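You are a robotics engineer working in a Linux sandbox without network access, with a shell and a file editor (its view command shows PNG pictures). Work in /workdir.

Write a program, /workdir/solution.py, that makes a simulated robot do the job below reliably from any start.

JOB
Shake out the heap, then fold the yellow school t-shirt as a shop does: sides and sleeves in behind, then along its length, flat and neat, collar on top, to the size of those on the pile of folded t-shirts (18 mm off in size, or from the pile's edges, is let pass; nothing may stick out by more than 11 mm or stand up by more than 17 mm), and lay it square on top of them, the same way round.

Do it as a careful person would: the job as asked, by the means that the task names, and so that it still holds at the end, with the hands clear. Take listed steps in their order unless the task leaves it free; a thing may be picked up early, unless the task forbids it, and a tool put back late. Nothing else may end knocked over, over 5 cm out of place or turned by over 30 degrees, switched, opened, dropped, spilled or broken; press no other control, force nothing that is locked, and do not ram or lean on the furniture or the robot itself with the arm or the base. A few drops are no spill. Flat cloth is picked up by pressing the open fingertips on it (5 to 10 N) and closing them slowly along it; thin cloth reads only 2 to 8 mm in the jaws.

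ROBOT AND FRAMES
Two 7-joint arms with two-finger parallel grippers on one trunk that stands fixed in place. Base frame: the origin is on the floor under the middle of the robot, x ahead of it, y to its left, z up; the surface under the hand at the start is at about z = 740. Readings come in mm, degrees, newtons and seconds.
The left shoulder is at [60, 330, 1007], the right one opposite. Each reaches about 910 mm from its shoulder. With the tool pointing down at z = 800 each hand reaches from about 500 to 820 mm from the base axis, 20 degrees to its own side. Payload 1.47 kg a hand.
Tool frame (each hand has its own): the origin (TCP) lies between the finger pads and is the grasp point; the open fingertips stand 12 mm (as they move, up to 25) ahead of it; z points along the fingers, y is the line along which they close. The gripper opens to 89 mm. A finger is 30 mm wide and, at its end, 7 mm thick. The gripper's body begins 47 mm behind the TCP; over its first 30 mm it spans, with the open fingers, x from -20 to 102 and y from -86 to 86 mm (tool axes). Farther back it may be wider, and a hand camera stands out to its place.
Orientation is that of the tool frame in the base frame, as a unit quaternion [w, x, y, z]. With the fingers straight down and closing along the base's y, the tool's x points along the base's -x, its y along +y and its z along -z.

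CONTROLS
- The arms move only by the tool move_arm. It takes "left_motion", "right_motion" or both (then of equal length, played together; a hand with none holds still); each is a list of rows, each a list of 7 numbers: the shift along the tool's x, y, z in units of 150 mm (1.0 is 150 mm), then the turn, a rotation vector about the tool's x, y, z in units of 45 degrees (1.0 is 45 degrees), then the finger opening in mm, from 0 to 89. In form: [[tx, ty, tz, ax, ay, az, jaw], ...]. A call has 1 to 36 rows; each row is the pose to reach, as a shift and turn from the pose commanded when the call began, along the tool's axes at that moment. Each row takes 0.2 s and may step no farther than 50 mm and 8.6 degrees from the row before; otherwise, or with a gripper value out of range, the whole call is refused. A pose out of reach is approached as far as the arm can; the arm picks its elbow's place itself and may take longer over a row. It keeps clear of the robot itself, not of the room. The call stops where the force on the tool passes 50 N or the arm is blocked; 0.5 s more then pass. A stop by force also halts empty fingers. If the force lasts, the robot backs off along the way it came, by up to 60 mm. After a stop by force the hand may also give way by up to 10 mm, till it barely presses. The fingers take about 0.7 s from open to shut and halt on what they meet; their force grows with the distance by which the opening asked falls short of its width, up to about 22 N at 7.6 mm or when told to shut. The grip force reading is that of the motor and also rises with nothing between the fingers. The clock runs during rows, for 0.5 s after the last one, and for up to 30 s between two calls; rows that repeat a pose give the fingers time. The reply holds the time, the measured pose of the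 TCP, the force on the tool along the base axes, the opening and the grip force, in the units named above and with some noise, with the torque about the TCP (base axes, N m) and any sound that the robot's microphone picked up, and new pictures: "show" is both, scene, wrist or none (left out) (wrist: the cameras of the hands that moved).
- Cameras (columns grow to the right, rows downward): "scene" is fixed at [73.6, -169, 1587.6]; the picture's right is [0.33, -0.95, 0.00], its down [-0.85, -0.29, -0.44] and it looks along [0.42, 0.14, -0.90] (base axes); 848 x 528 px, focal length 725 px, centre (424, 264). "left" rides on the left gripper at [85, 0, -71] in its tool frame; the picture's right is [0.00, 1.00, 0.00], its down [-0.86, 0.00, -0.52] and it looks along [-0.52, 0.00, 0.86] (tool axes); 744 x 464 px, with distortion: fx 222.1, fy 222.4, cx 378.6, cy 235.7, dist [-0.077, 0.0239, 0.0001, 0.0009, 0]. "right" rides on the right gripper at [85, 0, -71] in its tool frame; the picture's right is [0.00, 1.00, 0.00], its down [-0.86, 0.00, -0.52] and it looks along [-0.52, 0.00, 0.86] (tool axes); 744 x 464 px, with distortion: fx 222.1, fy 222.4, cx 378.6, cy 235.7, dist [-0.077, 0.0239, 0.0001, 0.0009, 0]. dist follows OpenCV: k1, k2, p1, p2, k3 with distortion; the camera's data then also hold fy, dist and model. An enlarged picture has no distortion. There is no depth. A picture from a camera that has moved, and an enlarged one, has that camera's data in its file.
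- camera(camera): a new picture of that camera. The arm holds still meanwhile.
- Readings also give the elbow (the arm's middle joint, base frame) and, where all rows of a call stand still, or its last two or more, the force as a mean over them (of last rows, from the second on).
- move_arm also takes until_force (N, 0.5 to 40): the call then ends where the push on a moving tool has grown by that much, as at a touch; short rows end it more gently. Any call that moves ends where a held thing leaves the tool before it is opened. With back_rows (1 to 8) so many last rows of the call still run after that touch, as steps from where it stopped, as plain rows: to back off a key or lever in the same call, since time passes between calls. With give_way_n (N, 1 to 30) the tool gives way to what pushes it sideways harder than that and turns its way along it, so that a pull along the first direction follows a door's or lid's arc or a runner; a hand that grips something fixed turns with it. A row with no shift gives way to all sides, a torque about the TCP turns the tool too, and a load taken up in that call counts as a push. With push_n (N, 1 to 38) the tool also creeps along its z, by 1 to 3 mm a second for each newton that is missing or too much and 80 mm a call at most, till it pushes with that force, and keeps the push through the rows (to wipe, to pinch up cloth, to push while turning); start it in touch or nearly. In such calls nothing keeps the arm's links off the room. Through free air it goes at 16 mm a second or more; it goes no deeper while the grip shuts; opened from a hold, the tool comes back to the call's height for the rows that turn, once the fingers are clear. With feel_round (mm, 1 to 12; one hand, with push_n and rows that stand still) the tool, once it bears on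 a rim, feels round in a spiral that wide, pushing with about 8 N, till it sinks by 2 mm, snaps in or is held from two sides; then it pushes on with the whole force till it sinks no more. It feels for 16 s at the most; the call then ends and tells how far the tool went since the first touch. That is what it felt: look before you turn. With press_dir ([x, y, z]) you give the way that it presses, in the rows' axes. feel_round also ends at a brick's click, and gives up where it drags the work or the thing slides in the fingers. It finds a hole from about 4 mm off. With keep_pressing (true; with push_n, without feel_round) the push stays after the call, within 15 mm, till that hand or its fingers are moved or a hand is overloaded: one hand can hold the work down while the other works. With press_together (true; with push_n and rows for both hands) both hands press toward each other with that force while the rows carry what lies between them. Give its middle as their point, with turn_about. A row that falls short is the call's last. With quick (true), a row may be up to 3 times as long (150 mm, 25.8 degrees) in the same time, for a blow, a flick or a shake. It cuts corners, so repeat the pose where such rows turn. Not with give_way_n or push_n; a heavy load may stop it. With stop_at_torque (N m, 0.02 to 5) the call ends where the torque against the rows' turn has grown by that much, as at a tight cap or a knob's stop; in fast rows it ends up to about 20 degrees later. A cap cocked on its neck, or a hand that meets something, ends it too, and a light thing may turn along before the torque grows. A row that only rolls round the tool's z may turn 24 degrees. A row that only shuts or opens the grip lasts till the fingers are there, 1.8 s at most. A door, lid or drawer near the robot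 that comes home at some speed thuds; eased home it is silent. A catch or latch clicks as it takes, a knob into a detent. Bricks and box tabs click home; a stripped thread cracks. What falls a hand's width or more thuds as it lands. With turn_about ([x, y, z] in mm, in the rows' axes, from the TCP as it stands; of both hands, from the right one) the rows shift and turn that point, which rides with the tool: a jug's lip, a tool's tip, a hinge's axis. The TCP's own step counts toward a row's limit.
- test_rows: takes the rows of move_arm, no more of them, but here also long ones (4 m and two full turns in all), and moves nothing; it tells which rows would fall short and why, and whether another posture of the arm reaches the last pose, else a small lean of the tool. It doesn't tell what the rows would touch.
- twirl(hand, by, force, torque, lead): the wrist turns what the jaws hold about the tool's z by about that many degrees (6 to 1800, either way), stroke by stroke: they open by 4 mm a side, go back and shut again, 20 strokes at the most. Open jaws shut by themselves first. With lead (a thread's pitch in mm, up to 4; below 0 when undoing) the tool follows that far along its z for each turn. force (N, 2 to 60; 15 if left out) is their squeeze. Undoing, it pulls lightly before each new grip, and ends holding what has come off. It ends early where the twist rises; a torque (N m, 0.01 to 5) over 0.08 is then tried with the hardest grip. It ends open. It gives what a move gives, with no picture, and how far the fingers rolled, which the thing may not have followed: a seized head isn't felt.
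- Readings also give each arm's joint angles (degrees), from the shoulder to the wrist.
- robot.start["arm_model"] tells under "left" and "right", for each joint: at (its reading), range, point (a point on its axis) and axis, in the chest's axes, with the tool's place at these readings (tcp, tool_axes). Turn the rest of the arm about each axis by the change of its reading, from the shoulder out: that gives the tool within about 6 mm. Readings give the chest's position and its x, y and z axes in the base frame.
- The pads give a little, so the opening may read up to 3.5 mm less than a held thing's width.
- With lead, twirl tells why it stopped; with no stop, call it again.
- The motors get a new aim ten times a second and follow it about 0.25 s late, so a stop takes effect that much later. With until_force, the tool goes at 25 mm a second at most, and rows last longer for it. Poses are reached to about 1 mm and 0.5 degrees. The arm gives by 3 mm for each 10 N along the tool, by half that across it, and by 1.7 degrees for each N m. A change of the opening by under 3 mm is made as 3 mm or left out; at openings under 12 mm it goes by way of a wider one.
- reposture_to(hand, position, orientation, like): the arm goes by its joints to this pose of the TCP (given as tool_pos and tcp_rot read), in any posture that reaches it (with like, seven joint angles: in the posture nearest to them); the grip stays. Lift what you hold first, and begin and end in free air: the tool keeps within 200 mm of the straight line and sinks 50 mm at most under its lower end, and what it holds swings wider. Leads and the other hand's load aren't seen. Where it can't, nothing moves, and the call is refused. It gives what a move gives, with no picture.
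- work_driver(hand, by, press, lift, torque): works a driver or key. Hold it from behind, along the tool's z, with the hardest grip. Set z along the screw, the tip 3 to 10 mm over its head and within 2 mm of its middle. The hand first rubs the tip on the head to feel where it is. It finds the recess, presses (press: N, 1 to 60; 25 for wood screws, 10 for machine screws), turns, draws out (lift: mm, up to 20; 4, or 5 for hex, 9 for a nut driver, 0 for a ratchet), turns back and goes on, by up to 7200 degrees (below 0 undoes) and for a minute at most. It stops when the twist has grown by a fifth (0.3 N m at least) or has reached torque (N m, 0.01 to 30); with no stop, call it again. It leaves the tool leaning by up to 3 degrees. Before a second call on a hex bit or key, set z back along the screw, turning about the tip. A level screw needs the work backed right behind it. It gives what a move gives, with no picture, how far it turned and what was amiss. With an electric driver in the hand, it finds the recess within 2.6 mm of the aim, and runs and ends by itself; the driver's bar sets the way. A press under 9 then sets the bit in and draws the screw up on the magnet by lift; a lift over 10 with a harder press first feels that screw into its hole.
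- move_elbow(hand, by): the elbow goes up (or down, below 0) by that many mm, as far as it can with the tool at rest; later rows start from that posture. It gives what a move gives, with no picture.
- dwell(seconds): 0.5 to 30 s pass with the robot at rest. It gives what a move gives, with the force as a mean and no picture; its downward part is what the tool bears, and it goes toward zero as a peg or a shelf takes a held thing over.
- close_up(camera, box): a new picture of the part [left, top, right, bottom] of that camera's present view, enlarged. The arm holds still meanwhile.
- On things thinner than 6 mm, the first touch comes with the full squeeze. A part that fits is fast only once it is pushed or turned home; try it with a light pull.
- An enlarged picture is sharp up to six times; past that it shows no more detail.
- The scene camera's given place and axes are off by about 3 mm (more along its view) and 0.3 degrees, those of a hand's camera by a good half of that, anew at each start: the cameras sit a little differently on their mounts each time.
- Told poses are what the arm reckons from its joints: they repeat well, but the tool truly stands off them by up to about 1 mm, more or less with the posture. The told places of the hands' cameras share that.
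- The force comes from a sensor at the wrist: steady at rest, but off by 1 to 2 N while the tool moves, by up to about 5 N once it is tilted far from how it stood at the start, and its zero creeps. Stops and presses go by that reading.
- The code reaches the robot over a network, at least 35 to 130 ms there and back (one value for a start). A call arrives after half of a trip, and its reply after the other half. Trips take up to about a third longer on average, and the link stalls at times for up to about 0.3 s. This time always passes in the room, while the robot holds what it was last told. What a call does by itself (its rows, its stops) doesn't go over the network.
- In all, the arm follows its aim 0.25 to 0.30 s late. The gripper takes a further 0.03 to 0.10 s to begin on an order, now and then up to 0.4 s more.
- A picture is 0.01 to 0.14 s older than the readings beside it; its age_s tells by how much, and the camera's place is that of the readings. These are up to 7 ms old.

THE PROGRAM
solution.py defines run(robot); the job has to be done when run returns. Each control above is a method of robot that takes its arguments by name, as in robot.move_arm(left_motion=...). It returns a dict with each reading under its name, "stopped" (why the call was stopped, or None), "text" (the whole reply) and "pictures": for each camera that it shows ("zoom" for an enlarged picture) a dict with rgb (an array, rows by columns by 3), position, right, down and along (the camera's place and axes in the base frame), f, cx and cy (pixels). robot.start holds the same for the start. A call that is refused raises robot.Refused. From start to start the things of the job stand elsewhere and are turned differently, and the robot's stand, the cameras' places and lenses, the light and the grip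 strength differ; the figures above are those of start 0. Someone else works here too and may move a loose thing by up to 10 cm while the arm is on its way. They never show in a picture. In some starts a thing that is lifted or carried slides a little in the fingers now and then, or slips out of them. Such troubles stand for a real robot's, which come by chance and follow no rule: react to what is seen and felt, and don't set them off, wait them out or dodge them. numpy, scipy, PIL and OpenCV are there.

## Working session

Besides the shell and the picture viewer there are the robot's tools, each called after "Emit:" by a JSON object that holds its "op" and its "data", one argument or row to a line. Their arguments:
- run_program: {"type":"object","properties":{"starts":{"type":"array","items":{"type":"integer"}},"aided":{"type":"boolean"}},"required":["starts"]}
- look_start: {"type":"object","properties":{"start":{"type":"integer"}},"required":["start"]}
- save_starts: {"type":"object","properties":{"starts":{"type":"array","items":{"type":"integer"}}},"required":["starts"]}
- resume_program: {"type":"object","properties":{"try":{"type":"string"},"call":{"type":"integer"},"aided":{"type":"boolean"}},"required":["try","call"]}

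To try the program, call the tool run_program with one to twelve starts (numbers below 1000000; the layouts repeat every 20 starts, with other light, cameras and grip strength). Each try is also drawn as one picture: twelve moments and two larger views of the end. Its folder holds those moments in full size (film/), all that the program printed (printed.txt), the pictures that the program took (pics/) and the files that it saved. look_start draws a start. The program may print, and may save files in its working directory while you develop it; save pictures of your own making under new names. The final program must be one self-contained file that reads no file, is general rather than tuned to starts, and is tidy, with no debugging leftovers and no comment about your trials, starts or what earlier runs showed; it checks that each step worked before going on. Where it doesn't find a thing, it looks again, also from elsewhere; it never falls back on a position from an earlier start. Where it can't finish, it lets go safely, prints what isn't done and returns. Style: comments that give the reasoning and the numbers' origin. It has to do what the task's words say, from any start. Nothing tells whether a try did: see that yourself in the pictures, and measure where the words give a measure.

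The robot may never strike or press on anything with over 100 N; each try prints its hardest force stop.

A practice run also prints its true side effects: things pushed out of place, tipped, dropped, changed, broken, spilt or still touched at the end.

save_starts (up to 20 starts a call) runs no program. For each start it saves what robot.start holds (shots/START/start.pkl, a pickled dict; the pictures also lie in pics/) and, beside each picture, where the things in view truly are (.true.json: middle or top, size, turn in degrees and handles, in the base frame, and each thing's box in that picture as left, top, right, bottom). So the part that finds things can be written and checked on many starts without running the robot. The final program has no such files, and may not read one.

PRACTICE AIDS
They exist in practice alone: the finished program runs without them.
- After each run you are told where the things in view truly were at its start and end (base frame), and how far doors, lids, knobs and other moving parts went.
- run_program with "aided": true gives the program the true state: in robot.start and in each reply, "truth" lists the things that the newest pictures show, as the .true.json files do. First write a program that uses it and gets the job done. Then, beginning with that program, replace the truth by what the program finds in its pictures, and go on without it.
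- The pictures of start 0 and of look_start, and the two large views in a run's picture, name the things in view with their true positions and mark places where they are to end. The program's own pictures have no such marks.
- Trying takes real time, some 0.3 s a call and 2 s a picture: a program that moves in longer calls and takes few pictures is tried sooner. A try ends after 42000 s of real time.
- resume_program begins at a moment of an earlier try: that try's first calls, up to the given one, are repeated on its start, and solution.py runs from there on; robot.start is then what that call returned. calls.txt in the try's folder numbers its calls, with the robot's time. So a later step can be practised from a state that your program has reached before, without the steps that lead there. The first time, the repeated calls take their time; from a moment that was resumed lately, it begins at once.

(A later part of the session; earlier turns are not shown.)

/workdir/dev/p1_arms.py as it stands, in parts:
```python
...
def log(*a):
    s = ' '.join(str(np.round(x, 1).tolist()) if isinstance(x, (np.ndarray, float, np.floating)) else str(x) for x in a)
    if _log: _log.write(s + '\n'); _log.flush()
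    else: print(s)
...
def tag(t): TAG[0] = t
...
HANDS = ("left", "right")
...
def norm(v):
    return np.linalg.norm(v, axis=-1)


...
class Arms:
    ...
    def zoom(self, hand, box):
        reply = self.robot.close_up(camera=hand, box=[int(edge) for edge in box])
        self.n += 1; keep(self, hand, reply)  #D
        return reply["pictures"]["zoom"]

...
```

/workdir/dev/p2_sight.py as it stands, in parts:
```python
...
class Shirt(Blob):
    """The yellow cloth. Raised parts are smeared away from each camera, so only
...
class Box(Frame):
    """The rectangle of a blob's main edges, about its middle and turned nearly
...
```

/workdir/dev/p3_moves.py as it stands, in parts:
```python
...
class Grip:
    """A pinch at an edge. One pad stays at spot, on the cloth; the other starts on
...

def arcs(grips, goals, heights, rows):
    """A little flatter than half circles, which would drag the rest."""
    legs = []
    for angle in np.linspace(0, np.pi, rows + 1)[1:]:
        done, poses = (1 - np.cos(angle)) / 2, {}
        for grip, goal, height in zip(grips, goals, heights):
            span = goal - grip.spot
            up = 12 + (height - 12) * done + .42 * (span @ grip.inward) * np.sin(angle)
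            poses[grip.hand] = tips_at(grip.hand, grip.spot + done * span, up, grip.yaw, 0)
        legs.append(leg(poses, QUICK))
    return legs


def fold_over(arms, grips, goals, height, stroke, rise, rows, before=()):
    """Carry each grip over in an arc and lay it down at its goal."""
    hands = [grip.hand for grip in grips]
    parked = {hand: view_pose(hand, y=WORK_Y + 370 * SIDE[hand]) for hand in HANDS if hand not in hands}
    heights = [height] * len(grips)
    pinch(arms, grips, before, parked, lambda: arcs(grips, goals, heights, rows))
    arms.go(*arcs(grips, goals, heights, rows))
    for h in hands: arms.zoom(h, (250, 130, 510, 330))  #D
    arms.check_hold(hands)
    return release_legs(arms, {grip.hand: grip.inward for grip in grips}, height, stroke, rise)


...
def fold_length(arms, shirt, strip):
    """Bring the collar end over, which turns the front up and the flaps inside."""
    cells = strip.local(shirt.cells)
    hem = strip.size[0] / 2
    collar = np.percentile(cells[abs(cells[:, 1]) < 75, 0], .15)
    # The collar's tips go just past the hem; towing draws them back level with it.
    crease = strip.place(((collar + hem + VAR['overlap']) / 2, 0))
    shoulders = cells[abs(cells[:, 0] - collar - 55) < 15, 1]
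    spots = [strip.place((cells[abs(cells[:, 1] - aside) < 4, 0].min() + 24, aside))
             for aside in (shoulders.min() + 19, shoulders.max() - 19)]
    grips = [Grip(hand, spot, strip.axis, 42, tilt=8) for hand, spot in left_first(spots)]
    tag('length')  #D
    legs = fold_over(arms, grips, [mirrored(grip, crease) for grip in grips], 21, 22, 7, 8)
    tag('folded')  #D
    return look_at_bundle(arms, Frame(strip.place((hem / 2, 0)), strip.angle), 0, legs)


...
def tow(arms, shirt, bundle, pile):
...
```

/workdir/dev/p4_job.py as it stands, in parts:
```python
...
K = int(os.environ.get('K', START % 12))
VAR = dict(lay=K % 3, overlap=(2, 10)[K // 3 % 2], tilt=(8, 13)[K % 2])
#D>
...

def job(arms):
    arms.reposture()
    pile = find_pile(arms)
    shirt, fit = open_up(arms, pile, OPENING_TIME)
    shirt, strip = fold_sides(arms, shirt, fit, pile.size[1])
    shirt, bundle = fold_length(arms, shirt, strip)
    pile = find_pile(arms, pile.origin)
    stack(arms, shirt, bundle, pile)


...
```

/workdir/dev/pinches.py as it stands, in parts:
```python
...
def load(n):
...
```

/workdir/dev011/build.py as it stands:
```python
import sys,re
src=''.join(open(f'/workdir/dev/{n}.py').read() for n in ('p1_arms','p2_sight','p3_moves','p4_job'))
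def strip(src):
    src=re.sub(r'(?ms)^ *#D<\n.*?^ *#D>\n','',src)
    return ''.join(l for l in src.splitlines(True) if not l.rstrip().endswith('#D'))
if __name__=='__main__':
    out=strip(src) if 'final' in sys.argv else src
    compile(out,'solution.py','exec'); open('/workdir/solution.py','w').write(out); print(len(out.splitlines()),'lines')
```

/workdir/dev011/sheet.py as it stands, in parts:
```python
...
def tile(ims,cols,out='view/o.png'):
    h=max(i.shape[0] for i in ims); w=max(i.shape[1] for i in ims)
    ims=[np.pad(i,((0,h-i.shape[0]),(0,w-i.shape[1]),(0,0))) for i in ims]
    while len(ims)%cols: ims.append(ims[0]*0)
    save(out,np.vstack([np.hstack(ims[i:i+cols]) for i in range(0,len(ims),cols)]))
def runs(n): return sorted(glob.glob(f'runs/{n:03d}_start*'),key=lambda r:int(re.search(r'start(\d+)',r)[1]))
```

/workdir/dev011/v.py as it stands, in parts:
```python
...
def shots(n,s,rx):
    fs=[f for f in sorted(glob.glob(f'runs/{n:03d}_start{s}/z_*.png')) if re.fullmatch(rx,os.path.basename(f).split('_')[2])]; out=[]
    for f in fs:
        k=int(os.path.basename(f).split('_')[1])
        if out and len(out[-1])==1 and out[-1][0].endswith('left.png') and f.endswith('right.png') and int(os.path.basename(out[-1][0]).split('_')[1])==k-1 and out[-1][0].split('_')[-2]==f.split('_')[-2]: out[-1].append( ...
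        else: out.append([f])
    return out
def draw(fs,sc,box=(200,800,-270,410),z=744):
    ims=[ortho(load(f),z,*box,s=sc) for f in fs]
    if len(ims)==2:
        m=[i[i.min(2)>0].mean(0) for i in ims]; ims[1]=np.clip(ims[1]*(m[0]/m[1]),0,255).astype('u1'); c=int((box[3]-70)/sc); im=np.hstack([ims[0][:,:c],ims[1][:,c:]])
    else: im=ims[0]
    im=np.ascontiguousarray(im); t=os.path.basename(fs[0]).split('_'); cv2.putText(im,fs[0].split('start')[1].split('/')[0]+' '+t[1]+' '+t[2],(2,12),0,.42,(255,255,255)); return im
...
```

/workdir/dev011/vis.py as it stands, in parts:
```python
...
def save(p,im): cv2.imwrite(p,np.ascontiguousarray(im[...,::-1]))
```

View /workdir/view/o.png

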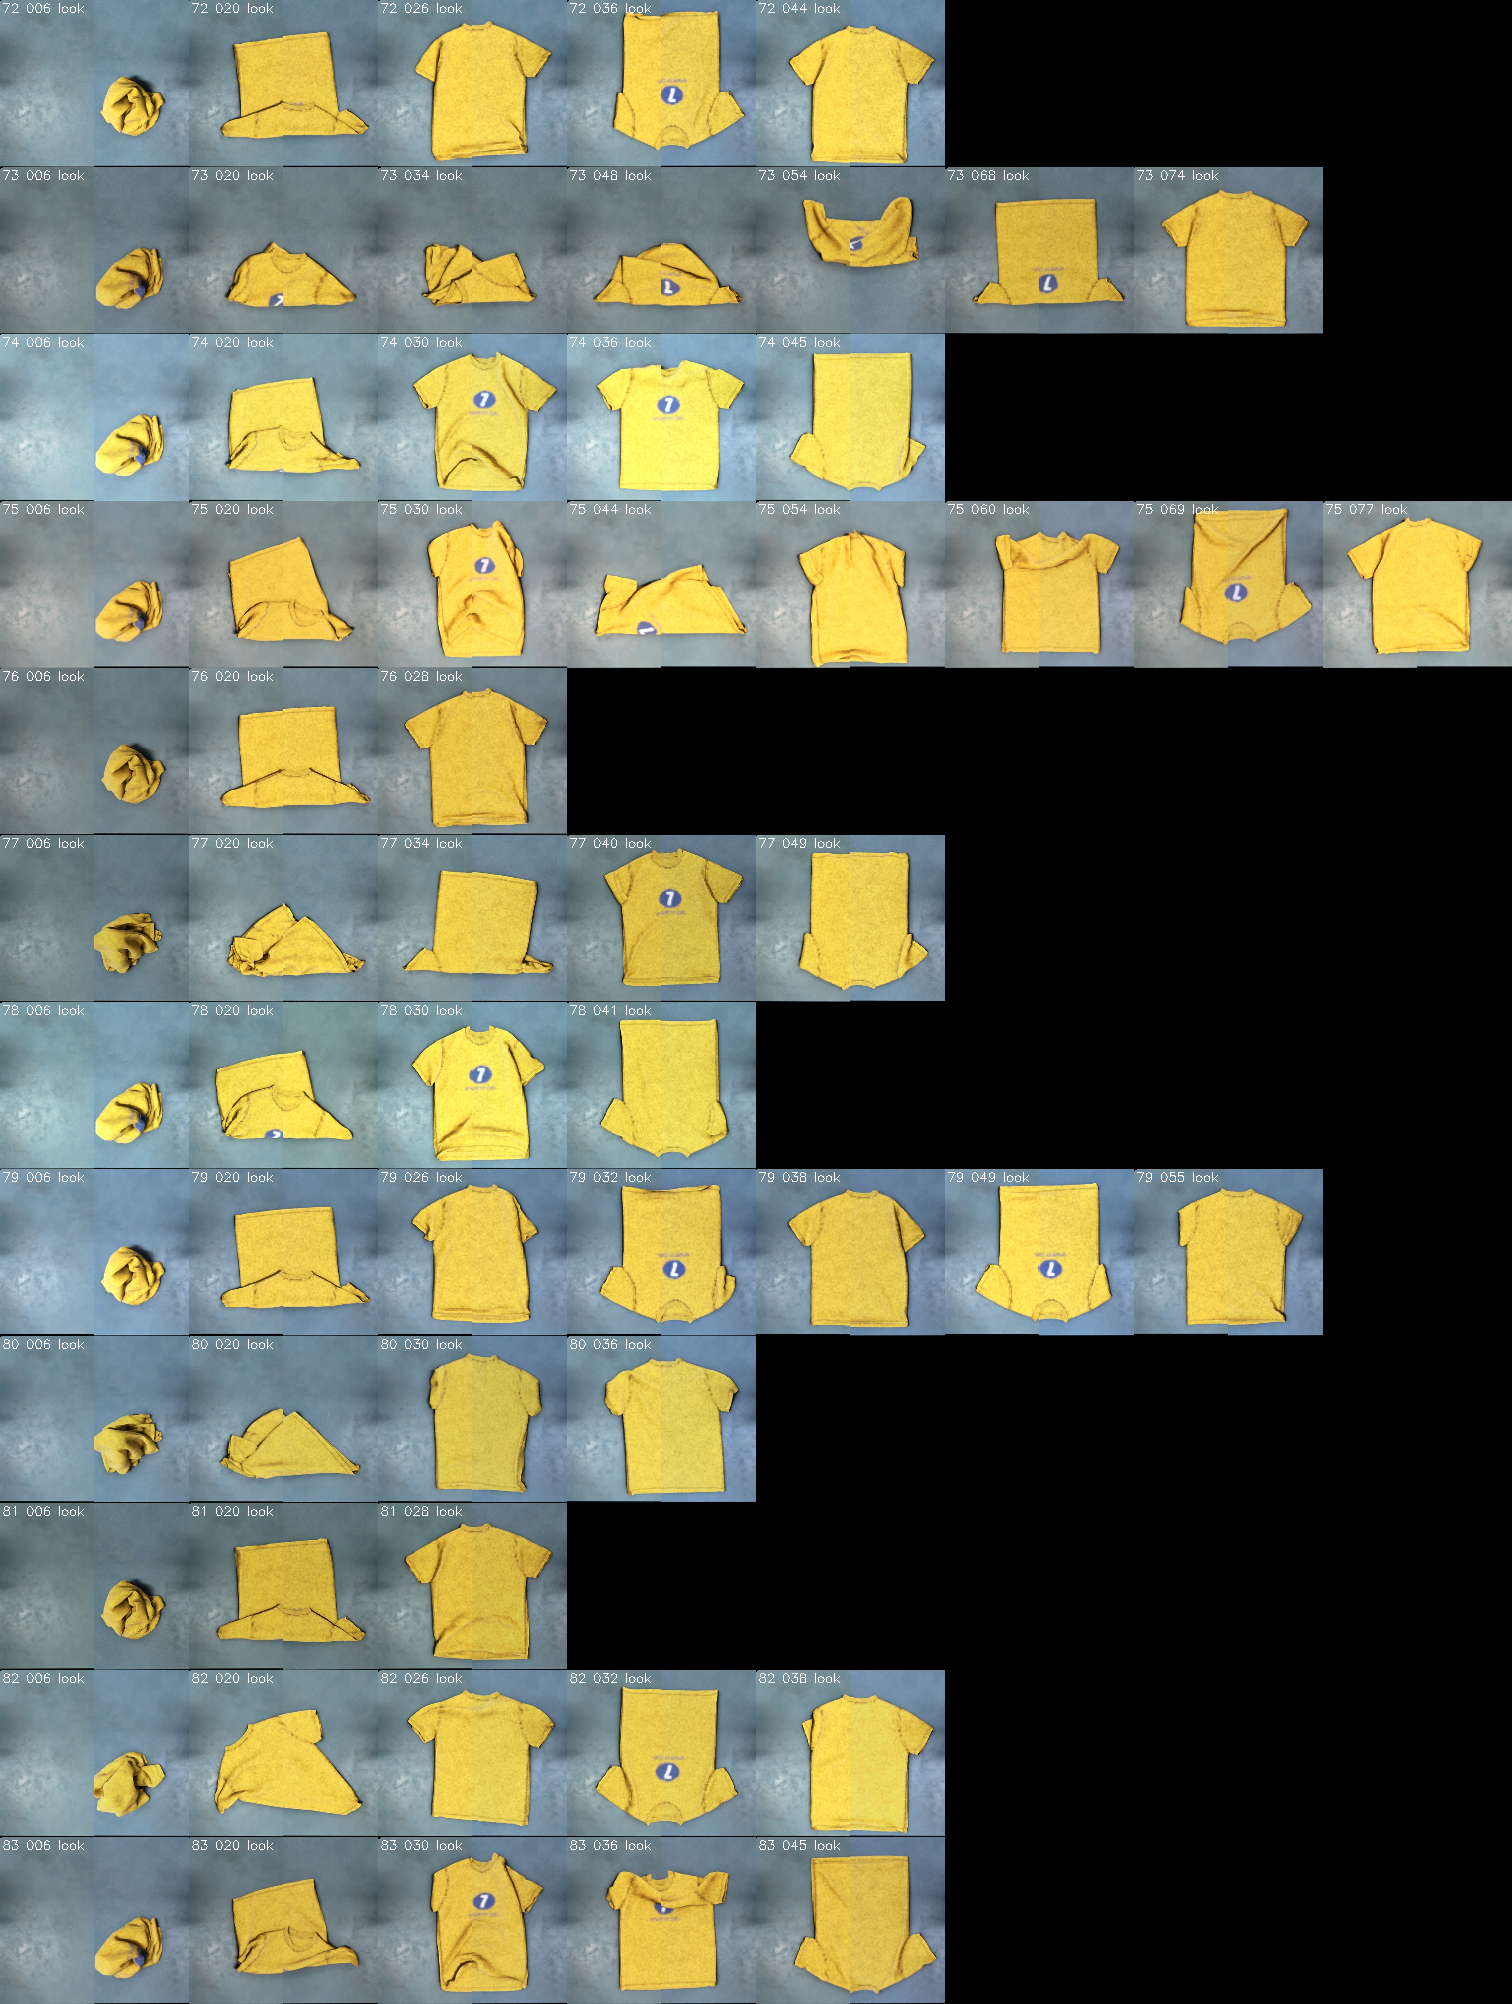

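```bash
cd /workdir; python - <<'E'
import sys; sys.path.insert(0,'dev')
from v import *
ims=[]
S=(72,73,81,76,74,77,83)
for w in ('hems','sleeves','folded'):
  for s in S:
    f=shots(17,s,w)[-1]
    im=draw(f,1.35 if w!='hems' else 2.3,(225,765,-115,205) if w!='hems' else (225,765,-230,315),750)
    if w=='folded': im=im[200:] if s in(72,73,81,76) else im[:200]
    if s in (74,77,83): im=im[::-1,::-1]
    ims.append(np.ascontiguousarray(im))
rows=[np.hstack([cv2.resize(i,(237,i.shape[0])) for i in ims[k*7:k*7+7]]) for k in range(3)]
save('view/o.png',np.vstack(rows))
E
for s in 72 73 81 76 74 77 83; do grep -hE "^(GOAL|WIDTHS|HELD length)" runs/017_start$s/log.txt | tail -4| tr '\n' ' ' | sed 's/\.[0-9]//g'; echo; done
```

```text
GOAL [177, -212] [165, 11] GOAL [175, 208] [153, -14] WIDTHS [(100, 100), (100, 108), (107, 108), (110, 110), (111, 113), (114, 113), (113, 113), (106, 109), (98, 106)] HELD length [2, 2] 
GOAL [174, -219] [157, 16] GOAL [176, 214] [154, -14] WIDTHS [(108, 110), (116, 110), (120, 112), (120, 114), (118, 114), (116, 116), (116, 112), (114, 110), (110, 104)] HELD length [3, 3] 
GOAL [170, -211] [156, 12] GOAL [179, 217] [157, -19] WIDTHS [(95, 104), (99, 107), (103, 105), (107, 103), (107, 104), (109, 105), (108, 108), (104, 109), (95, 107)] HELD length [3, 2] 
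GOAL [179, -220] [158, 17] GOAL [171, 205] [154, -1] WIDTHS [(99, 105), (103, 111), (104, 110), (104, 108), (105, 111), (107, 113), (109, 113), (108, 110), (100, 106)] HELD length [2, 2] 
GOAL [184, 208] [157, -10] GOAL [180, -195] [161, -7] WIDTHS [(104, 108), (104, 112), (104, 116), (104, 118), (108, 118), (108, 114), (107, 113), (109, 111), (109, 111)] HELD length [2, 2] 
GOAL [147, 171] [143, 27] GOAL [174, -214] [155, 8] WIDTHS [(91, 110), (94, 112), (97, 114), (99, 121), (102, 120), (103, 119), (106, 112), (109, 108), (107, 105)] HELD length [1, 2] 
GOAL [181, 195] [159, -0] GOAL [174, -208] [157, 13] WIDTHS [(107, 96), (101, 102), (94, 103), (98, 105), (105, 104), (107, 103), (108, 105), (106, 106), (105, 99)] HELD length [2, 4] 
```

View /workdir/view/o.png

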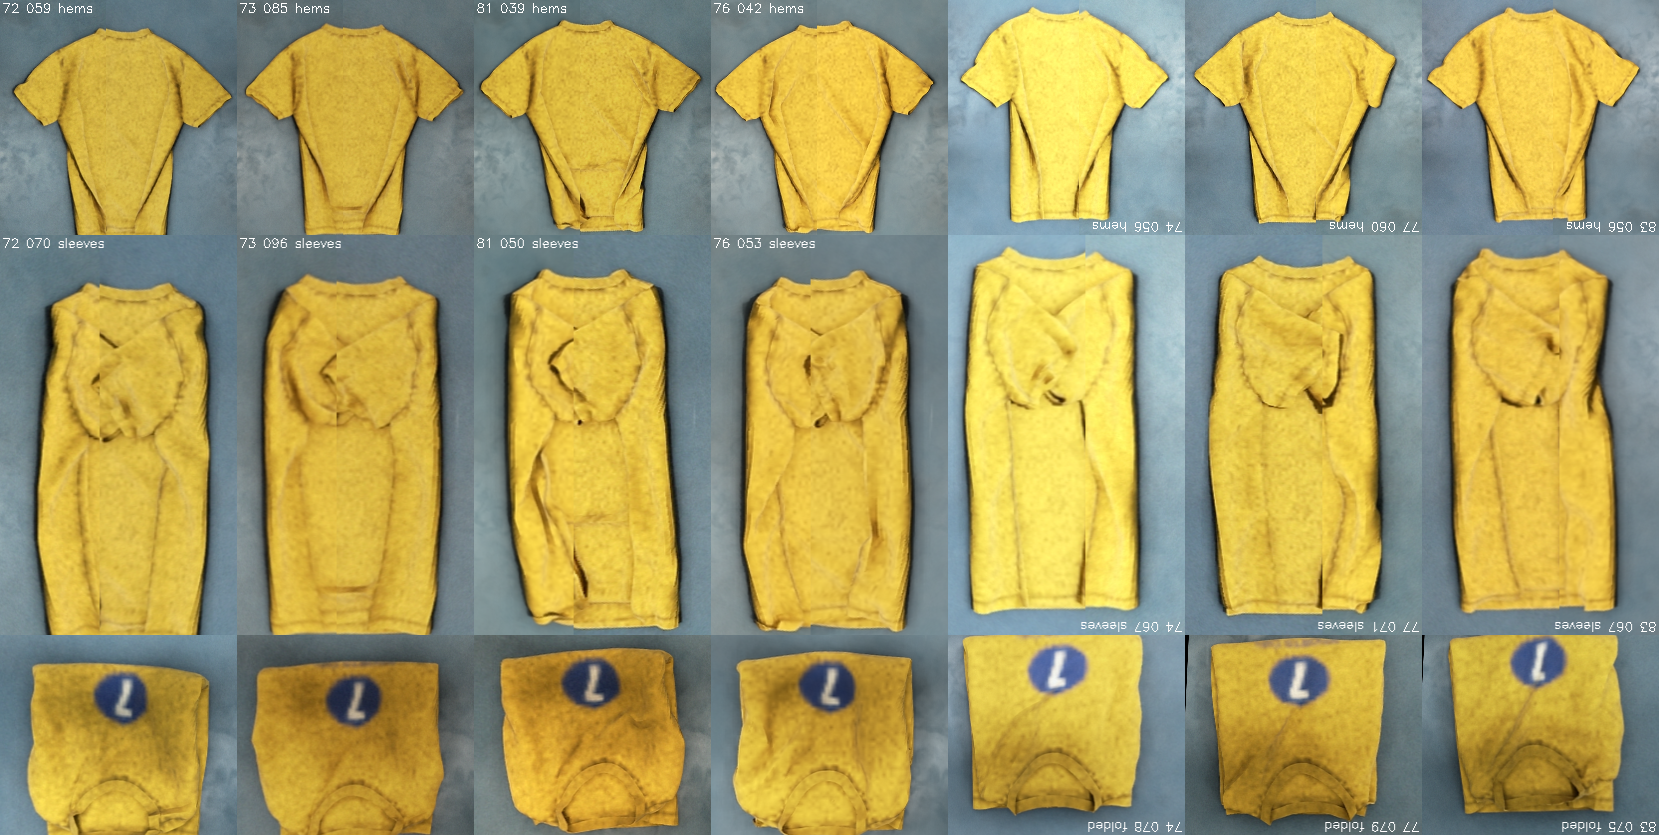

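```bash
cd /workdir; python - <<'E'
import sys; sys.path.insert(0,'dev')
from v import *
ims=[]
for s in (72,81,76,74,77,80):
    f=shots(17,s,'sleeves')[-1]; L=open(f'runs/017_start{s}/log.txt').read()
    sp=eval(re.search(r'PINCH length (.*)',L)[1]); c=np.mean([x[1] for x in sp],0); sc=.7; box=(c[0]-110,c[0]+110,c[1]-135,c[1]+135)
    im=draw(f,sc,box,750)
    for x in sp:
        p=np.array([(box[3]-x[1][1])/sc,(box[1]-x[1][0])/sc]); cv2.line(im,(int(p[0]-15/sc),int(p[1])),(int(p[0]+15/sc),int(p[1])),(255,0,0),2)
    if s in (74,77): im=np.ascontiguousarray(im[::-1,::-1])
    ims.append(im)
    for g in shots(17,s,'length')[-1]: ims.append(cv2.resize(load(g)['rgb'],(386,297)))
tile(ims,6)
E
grep -h "^HELD" runs/017_start7[2467]/log.txt | sort | awk '{a[$2]=a[$2] " " $3 $4} END{for(k in a) print k, a[k]}'
```

```text
tail  [4.1] [4.4] [4.8] [5.1] [5.3]
shoulders  [2.4,3.2]
hemfold  [2.0] [2.4] [2.4] [2.4] [2.8] [2.9] [3.5] [4.3]
hem  [2.4,2.9] [2.4,2.9] [2.4,2.9] [2.8,2.5] [2.9,2.9] [3.5,3.5] [3.6,2.4] [4.0,5.2]
sleevefold  [2.4] [2.4] [2.4] [2.5] [2.8] [3.2] [3.5] [4.3]
tow  [5.2] [5.3] [6.1] [6.4]
tip  [4.3] [5.5] [6.0] [6.8] [8.0]
length  [1.9,2.4] [2.0,2.0] [2.4,2.4] [2.9,2.4]
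```

View /workdir/view/o.png

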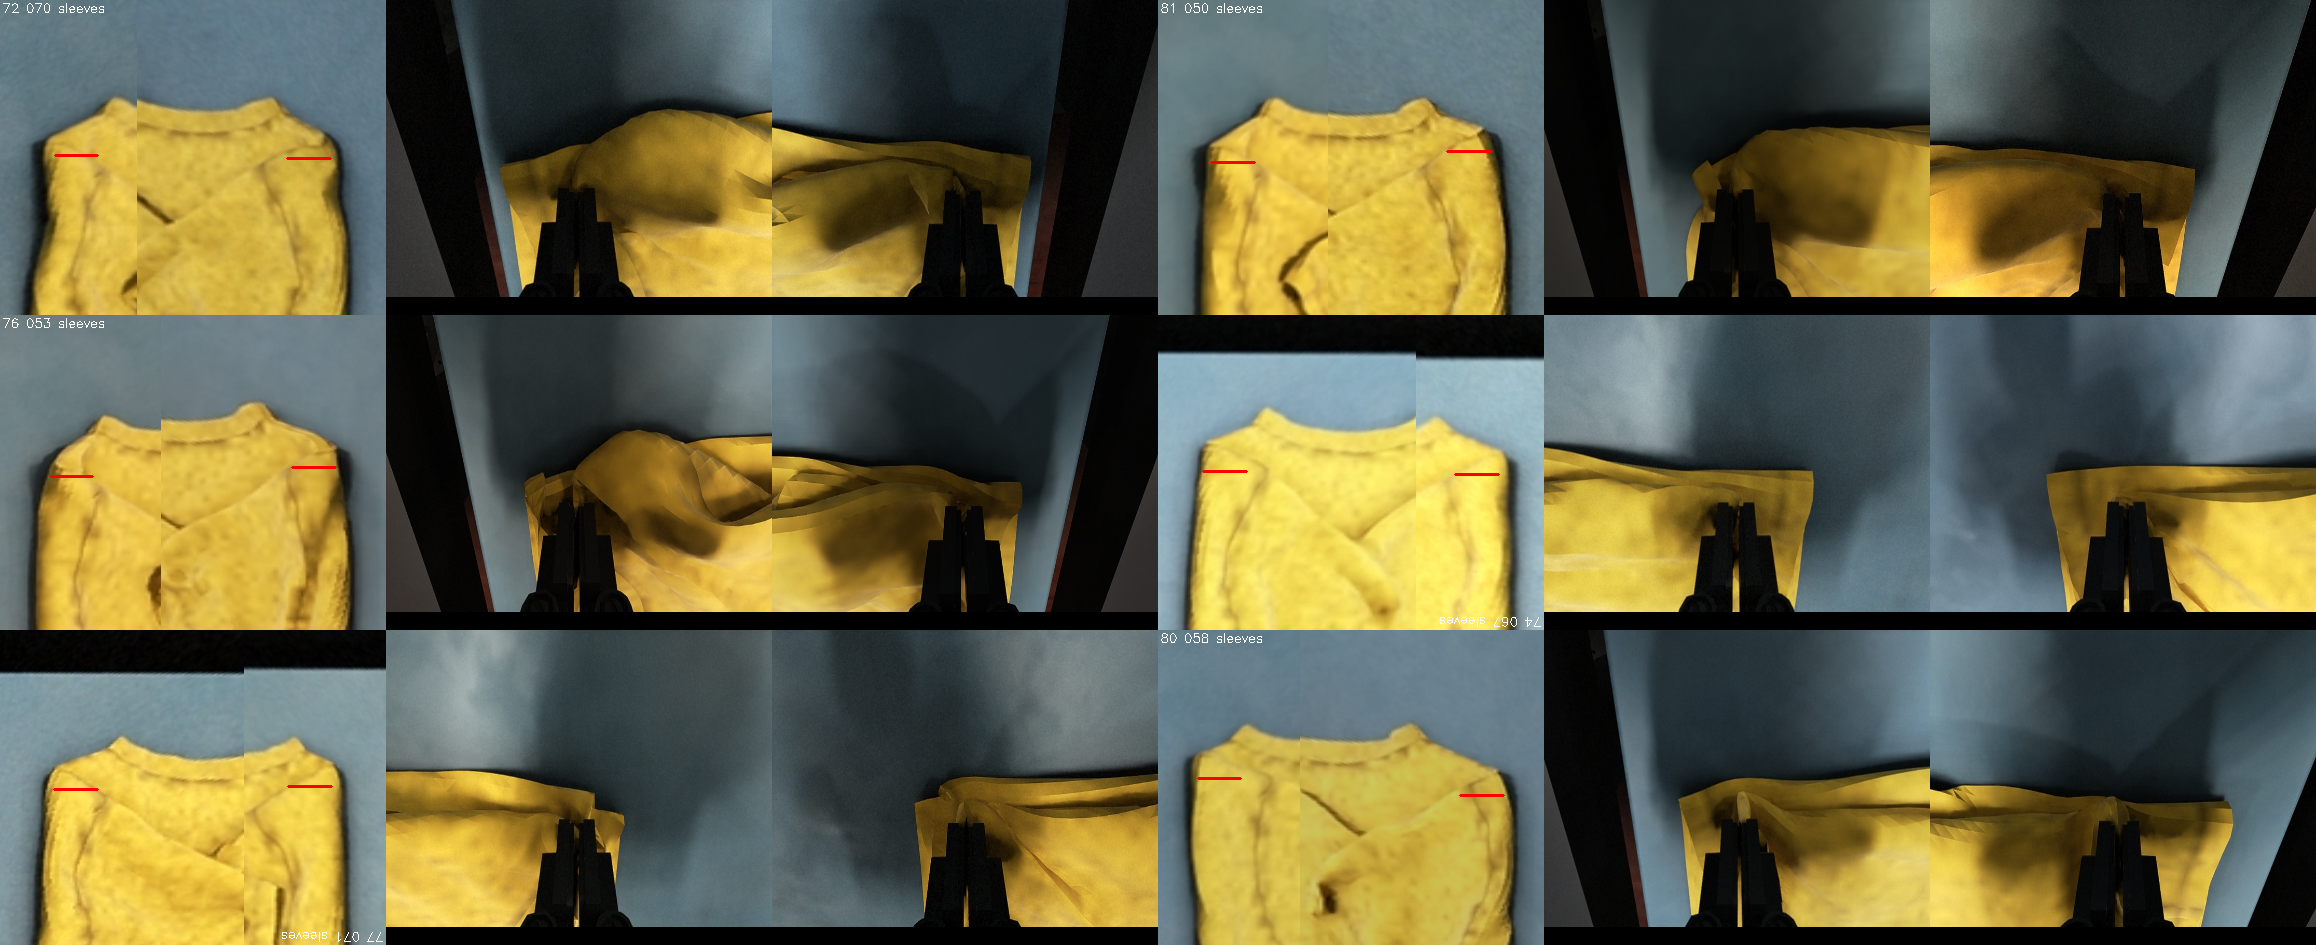

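```bash
cd /workdir; grep -n -i "high\|low\b\|'low'" dev/e6.py | head -12; for d in runs/009_*; do echo -n "$d: "; grep -h -m1 "^VAR\|^variant\|^V " $d/log.txt | cut -c1-140; ls $d | grep -o "_[a-z]*fold[a-z]*_\|_bundle_" | sort -u | tr '\n' ' '; echo; done 2>/dev/null | head -30; grep -h "^VAR" runs/012_*/log.txt | head -12
```

```text
1:VAR=dict(length=('flip','tri','high')[K%3], corner=(30,42)[K%2], press=(3,7)[K//2%2])
14:        A.go(*legs); legs=[]; A.look('scene'); note(A,tag+' hang'); own=truth(A,'yellow')['own_corners']; toward=own[0][1]<own[1][1]
41:        a=np.pi*k/n; u=(1-np.cos(a))/2; up=D*np.sin(a)*(.42 if shape=='high' else .33)
45:def fold_over(A,moves,end,sweep,n,tag,before=(),shape='low'):
136:        print('off',np.round(off),'turn',round(a-pa),'size',round(length),round(width),'top',truth(A,'yellow')['top_z'])
runs/009_start0: VAR {'length': 'flip', 'corner': 30, 'press': 3}

runs/009_start1: VAR {'length': 'tri', 'corner': 42, 'press': 3}
_folded_ 
runs/009_start10: VAR {'length': 'tri', 'corner': 30, 'press': 7}

runs/009_start11: VAR {'length': 'high', 'corner': 42, 'press': 7}

runs/009_start2: VAR {'length': 'high', 'corner': 30, 'press': 7}
_folded_ 
runs/009_start3: VAR {'length': 'flip', 'corner': 42, 'press': 7}
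_folded_ 
runs/009_start4: VAR {'length': 'tri', 'corner': 30, 'press': 3}
_folded_ 
runs/009_start5: VAR {'length': 'high', 'corner': 42, 'press': 3}

runs/009_start6: VAR {'length': 'flip', 'corner': 30, 'press': 7}
_folded_ 
runs/009_start7: VAR {'length': 'tri', 'corner': 42, 'press': 7}

runs/009_start8: VAR {'length': 'high', 'corner': 30, 'press': 3}

runs/009_start9: VAR {'length': 'flip', 'corner': 42, 'press': 3}
_folded_ 
VAR {'bow': 0.48, 'sleeve': 155, 'hemdn': 400}
VAR {'bow': 0.72, 'sleeve': 155, 'hemdn': 400}
VAR {'bow': 0.48, 'sleeve': 185, 'hemdn': 400}
VAR {'bow': 0.72, 'sleeve': 185, 'hemdn': 400}
VAR {'bow': 0.48, 'sleeve': 155, 'hemdn': 425}
VAR {'bow': 0.72, 'sleeve': 155, 'hemdn': 425}
VAR {'bow': 0.48, 'sleeve': 185, 'hemdn': 425}
VAR {'bow': 0.72, 'sleeve': 185, 'hemdn': 425}
VAR {'bow': 0.48, 'sleeve': 155, 'hemdn': 375}
VAR {'bow': 0.72, 'sleeve': 155, 'hemdn': 375}
VAR {'bow': 0.48, 'sleeve': 185, 'hemdn': 375}
VAR {'bow': 0.72, 'sleeve': 185, 'hemdn': 375}
```

```bash
cd /workdir; for s in 72 74; do grep -n "" runs/017_start$s/calls.txt | sed -n '66,86p' | cut -c1-110; echo; done; ls runs/017_start72/film
```

```text
66:66 139.5 s move_arm
67:67 141.7 s move_arm
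68:68 141.8 s close_up
69:69 145.5 s move_arm
70:70 145.6 s close_up
71:71 145.8 s close_up
72:72 148.8 s move_arm
73:73 152.0 s move_arm
74:74 154.4 s move_arm
75:75 154.5 s close_up
76:76 154.7 s close_up
77:77 158.2 s move_arm
78:78 158.3 s close_up
79:79 160.7 s move_arm
80:80 160.8 s close_up
81:81 166.3 s reposture_to
82:82 167.7 s move_arm
83:83 170.2 s move_arm
84:84 178.1 s move_arm
85:85 178.9 s move_arm
86:86 179.0 s close_up

66:66 145.8 s move_arm
67:67 145.9 s close_up
68:68 146.0 s close_up
69:69 148.2 s move_arm
70:70 149.7 s move_arm
71:71 151.5 s move_arm
72:72 153.9 s move_arm
73:73 154.0 s close_up
74:74 154.1 s close_up
75:75 157.2 s move_arm
76:76 158.1 s reposture_to
77:77 159.1 s reposture_to
78:78 159.2 s close_up
79:79 161.7 s move_arm
80:80 161.8 s close_up
81:81 164.6 s reposture_to
82:82 166.7 s move_arm
83:83 169.2 s move_arm
84:84 174.2 s move_arm
85:85 174.3 s close_up
86:86 177.7 s move_arm

00_0s.png
01_11s.png
02_35s.png
03_51s.png
04_67s.png
05_79s.png
06_99s.png
07_114s.png
08_131s.png
09_149s.png
10_178s.png
11_191s.png
```

```bash
cd /workdir; ls runs/016_start62/film; head -3 runs/016_start62/calls.txt; python - <<'E'
import sys; sys.path.insert(0,'dev')
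from sheet import *
ims=[]
for s in (73,72,82,81,75):
    L=open(f'runs/017_start{s}/log.txt').read()
    print(s,re.findall(r'PINCH length.*\n.*t (\S+)',L),re.findall(r'PINCH tow.*\n.*t (\S+)',L),sorted(os.listdir(f'runs/017_start{s}/film'))[-4:])
    for w in ('folded','arrived'):
        ims.append(cv2.resize(load(shots(17,s,w)[-1][0])['rgb'],(372,275)))
tile(ims[0::2]+ims[1::2],5)
E
```

```text
00_0s.png
01_11s.png
02_34s.png
03_50s.png
04_65s.png
05_88s.png
06_99s.png
07_121s.png
08_138s.png
09_156s.png
10_183s.png
11_193s.png
1 5.4 s reposture_to
2 10.8 s reposture_to
3 11.9 s move_arm
73 ['3.1'] ['2.0'] ['08_153s.png', '09_185s.png', '10_208s.png', '11_250s.png']Traceback (most recent call last):
  File "<stdin>", line 8, in <module>
NameError: name 'shots' is not defined
```

View /workdir/view/o.png

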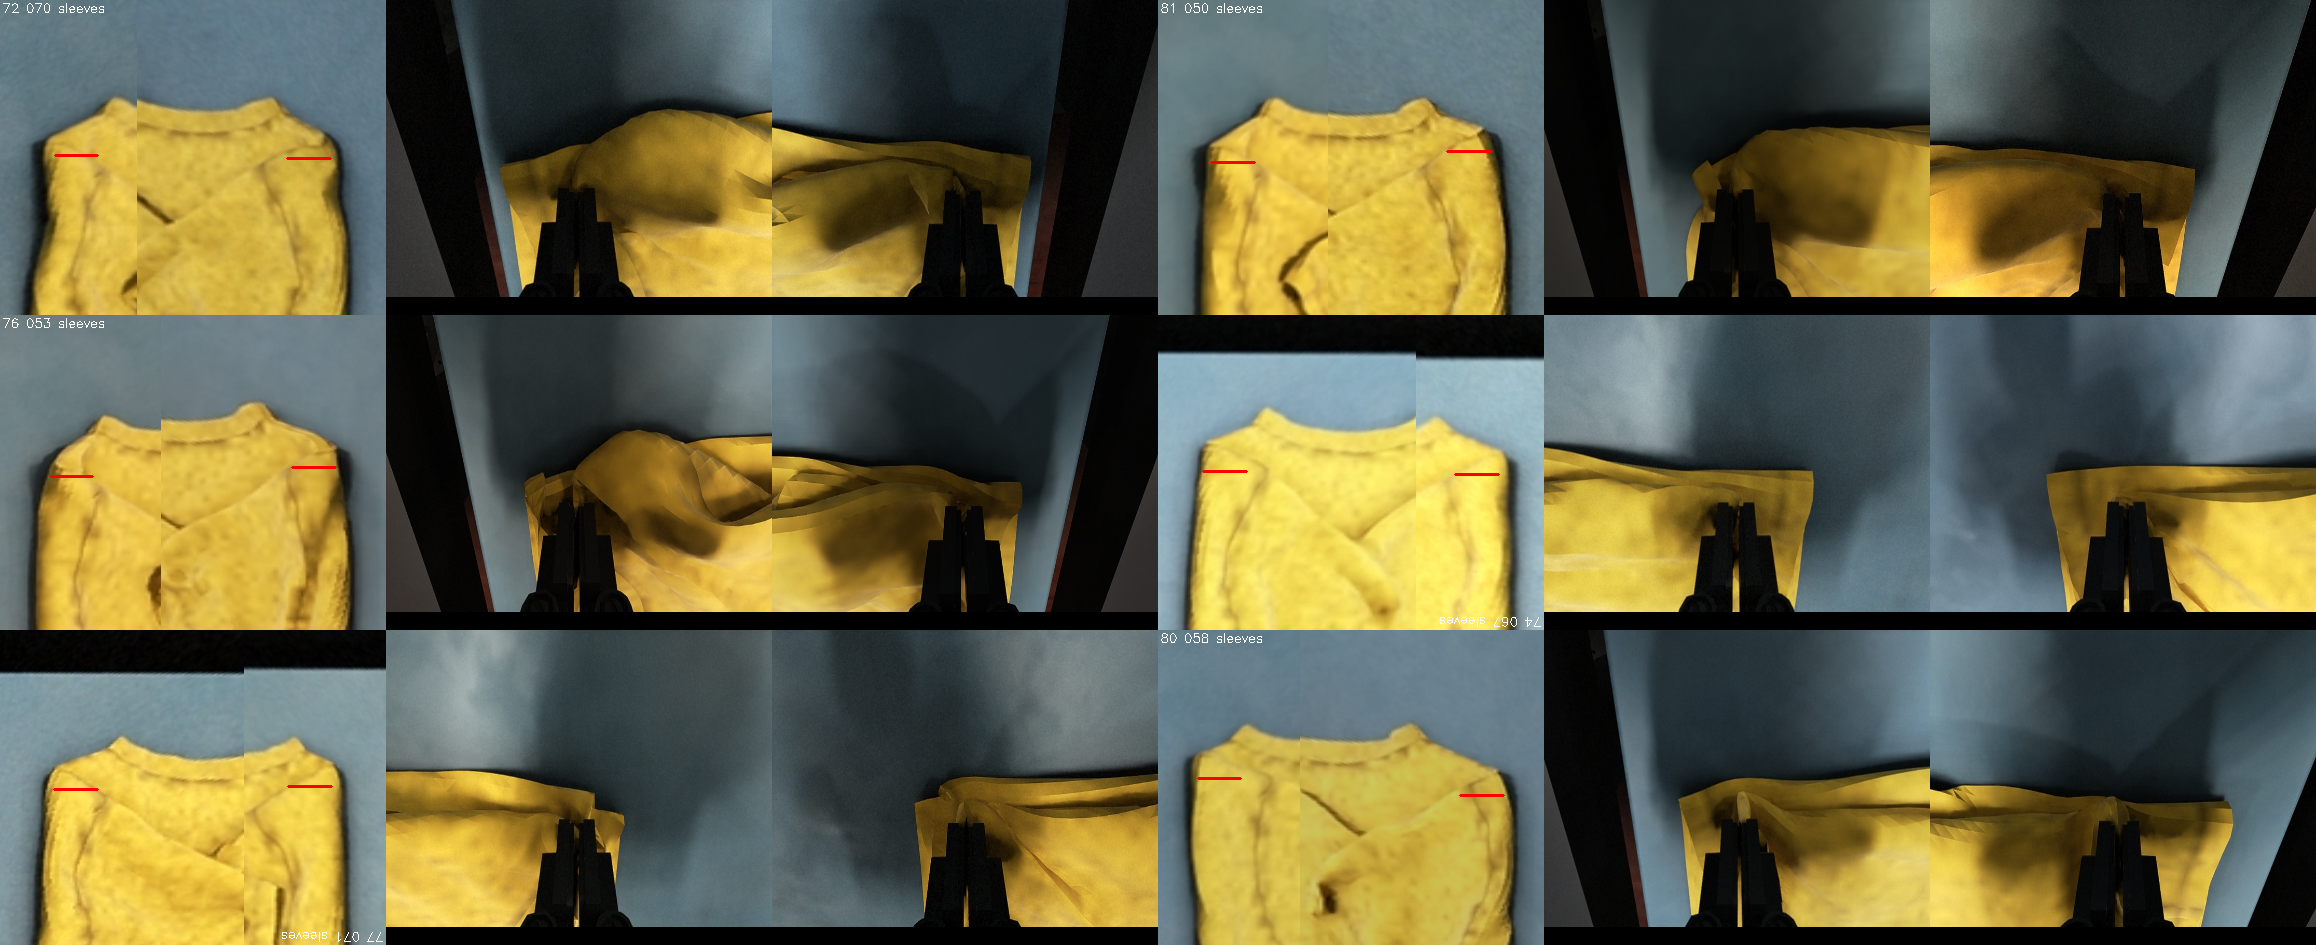

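```bash
cd /workdir; cat > dev/swing.py <<'E'
import sys; sys.path.insert(0,'/workdir/dev')
from v import *
n=int(sys.argv[1])
for r in runs(n):
    L=open(r+'/log.txt').read(); S={}
    for m in re.finditer(r'SNAP (\w+) n \d+ own (\[\[.*?\]\]) neck (\[.*?\]) open \S+ top (\S+)',L): S[m[1]]=(np.array(eval(m[2])),np.array(eval(m[3])),float(m[4]))
    if 'folded' not in S: continue
    own,neck,_=S['look']; ax=own[:2,:2].mean(0)-neck[:2]; ax/=np.linalg.norm(ax); lat=np.array([-ax[1],ax[0]]); loc=lambda P:np.c_[(P[:,:2]-neck[:2])@ax,(P[:,:2]-neck[:2])@lat].round().astype(int)
    sg=np.sign(loc(own)[2:,1]); f=lambda k:[(int(a),int(b*s)) for (a,b),s in zip(loc(S[k][0])[2:],sg)]
    print(r[-2:],'I ' if ax[0]<0 else 'II','flat',f('look'),'strip',f('sleeves'),'folded',f('folded'),'top',S['sleeves'][2],S['folded'][2],re.search('VAR (.*)',L)[1] if len(sys.argv)>2 else '')
E
python dev/swing.py 17;  python - <<'E'
import sys; sys.path.insert(0,'/workdir/dev')
from v import *
ims=[]
for s in (73,72,82,81,75):
    for w in ('folded','arrived'):
        ims.append(cv2.resize(load(shots(17,s,w)[-1][0])['rgb'],(340,251)))
tile(ims[0::2]+ims[1::2],5)
E
```

```text
72 I  flat [(113, 251), (103, 261)] strip [(132, -26), (131, -39)] folded [(356, 13), (340, 33)] top 767.0 796.0 
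73 I  flat [(102, 259), (107, 251)] strip [(136, -18), (125, -33)] folded [(358, 32), (317, 40)] top 777.0 790.0 
74 II flat [(131, 216), (99, 261)] strip [(133, -19), (118, -19)] folded [(337, 78), (325, 6)] top 769.0 780.0 
75 I  flat [(96, 245), (84, 203)] strip [(140, -28), (89, -4)] folded [(328, 0), (355, 18)] top 779.0 784.0 
76 I  flat [(95, 261), (118, 237)] strip [(125, -33), (121, -20)] folded [(353, 25), (366, 47)] top 770.0 787.0 
77 II flat [(107, 245), (77, 167)] strip [(119, -27), (95, 46)] folded [(372, 89), (294, 58)] top 777.0 783.0 
78 II flat [(63, 142), (97, 251)] strip [(90, 14), (120, 19)] folded [(376, -10), (313, 47)] top 778.0 788.0 
79 I  flat [(96, 155), (80, 200)] strip [(124, 64), (98, -18)] folded [(310, 76), (348, -12)] top 791.0 792.0 
80 I  flat [(84, 206), (115, 236)] strip [(108, -13), (123, 9)] folded [(379, 8), (386, 80)] top 778.0 779.0 
81 I  flat [(101, 253), (99, 265)] strip [(122, -35), (119, -43)] folded [(342, 1), (360, 30)] top 769.0 797.0 
82 I  flat [(84, 195), (103, 261)] strip [(103, 41), (132, -39)] folded [(347, 105), (335, 33)] top 782.0 789.0 
83 II flat [(97, 253), (96, 243)] strip [(129, -36), (118, -17)] folded [(320, 24), (357, 45)] top 770.0 790.0 
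```

View /workdir/view/o.png

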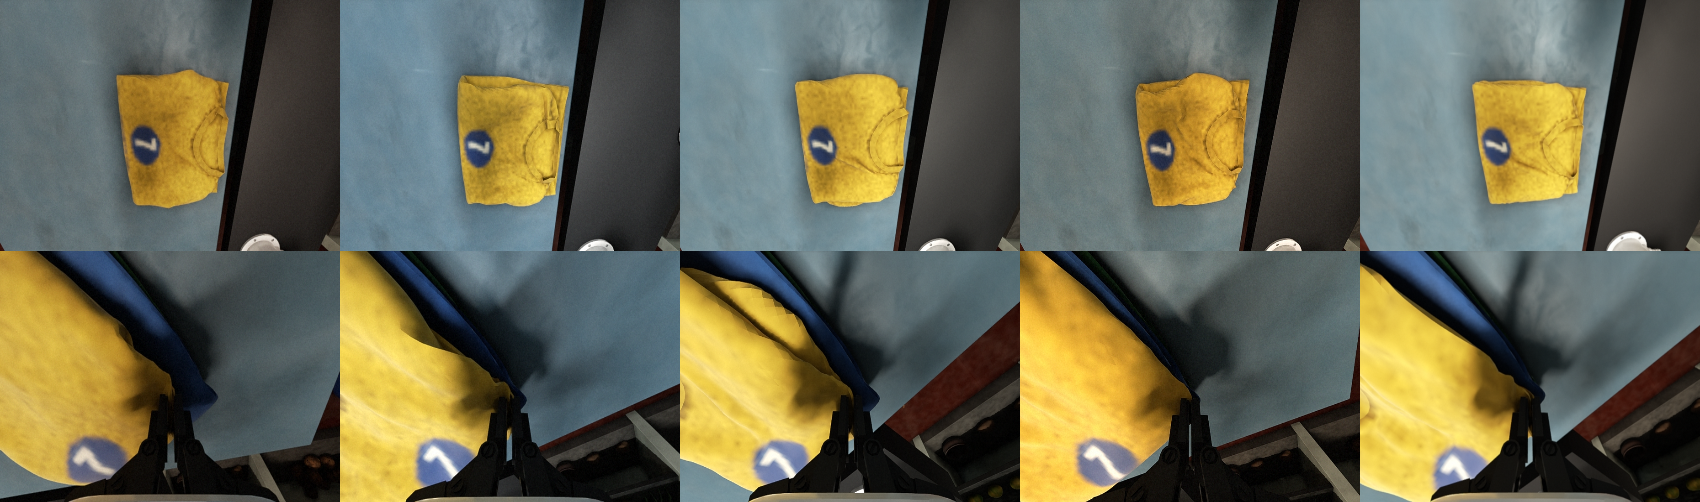

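```bash
cd /workdir
cp -r dev dev017; python - <<'E'
p='dev/p3_moves.py'; s=open(p).read()
def sub(a,b,cnt=1):
    global s
    assert s.count(a)>=1,a
    s=s.replace(a,b,cnt)
sub("def arcs(grips, goals, heights, rows):","def arcs(grips, goals, heights, rows, bow):")
sub("+ .42 * (span @ grip.inward)","+ bow * (span @ grip.inward)")
sub("def fold_over(arms, grips, goals, height, stroke, rise, rows, before=()):","def fold_over(arms, grips, goals, height, stroke, rise, rows, before=(), bow=.42):")
sub("arcs(grips, goals, heights, rows))","arcs(grips, goals, heights, rows, bow))",2)
sub("21, 22, 7, 8)","21, 22, 7, VAR['rows'], bow=VAR['bow'])")
sub("min() + 24, aside))","min() + VAR['bite'], aside))")
sub("Grip(hand, spot, strip.axis, 42, tilt=8)","Grip(hand, spot, strip.axis, VAR['bite'] + 18, tilt=8)")
open(p,'w').write(s)
p='dev/p4_job.py'; s=open(p).read()
sub("VAR = dict(lay=K % 3, overlap=(2, 10)[K // 3 % 2], tilt=(8, 13)[K % 2])",'''VAR = dict(lay=0, overlap=2, tilt=8, bite=24, rows=8, bow=.42)
RUN = int(os.path.basename(os.getcwd())[:3]) if 'start' in os.getcwd() else 18
VAR.update({18: dict(bow=.15), 19: dict(bow=.26), 20: dict(bite=38)}.get(RUN, {}))
def experiment(arms):
    arms.exact = True; tag('sleeves')
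    shirt = Shirt([arms.zoom(h, [170, 0, 590, 265]) for h in HANDS])
    shirt, bundle = fold_length(arms, shirt, Box(shirt, 180))
    print(VAR, bundle.size.round(), round(bundle.bulge))''')
sub("def job(arms):\n","def job(arms):\n    if arms.clock > 40: return experiment(arms)  #D\n")
open(p,'w').write(s)
E
python dev/build.py; K=2 CASE=0 ST=3 Q=SETBACK python dev/mock3.py | tail -3
```

```text
1285 lines
off [15.  7.] turn 3 size [239. 213.] bulge 1
off [15.  7.] turn 3 size [239. 213.] bulge 1
clock 114
```

Emit:
{"op": "resume_program", "data": {
  "try": "017_start72",
  "call": 69,
  "aided": true
}}

```text
start 72: the program ran to its end; ended at 158 s after 9 calls; force stops 0; side effects: none; picture: runs/018_start72/film.png
truly, at the start (base frame, mm): yellow school t-shirt middle [420.0, -82.0, 777.0], its own corners (two of the hem, then the upper outer ends) [[432.0, -150.0, 742.0], [402.0, -105.0, 742.0], [410.0, 28.0, 741.0], [483.0, -96.0, 745.0]], the middle of its top edge [427.0, -48.0, 798.0], 16% lying open; folded blue t-shirt middle [412.0, -448.0, 771.0], turned -77.0 degrees; folded green t-shirt middle [419.0, -452.0, 750.0], turned -79.0 degrees
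truly, at the end (base frame, mm): yellow school t-shirt middle [344.0, 36.0, 752.0], its own corners (two of the hem, then the upper outer ends) [[213.0, 4.0, 746.0], [226.0, 80.0, 755.0], [349.0, 4.0, 752.0], [363.0, 62.0, 745.0]], the middle of its top edge [224.0, 41.0, 763.0], 31% lying open
{'lay': 0, 'overlap': 2, 'tilt': 8, 'bite': 24, 'rows': 8, 'bow': 0.15} [240. 230.] 4
```

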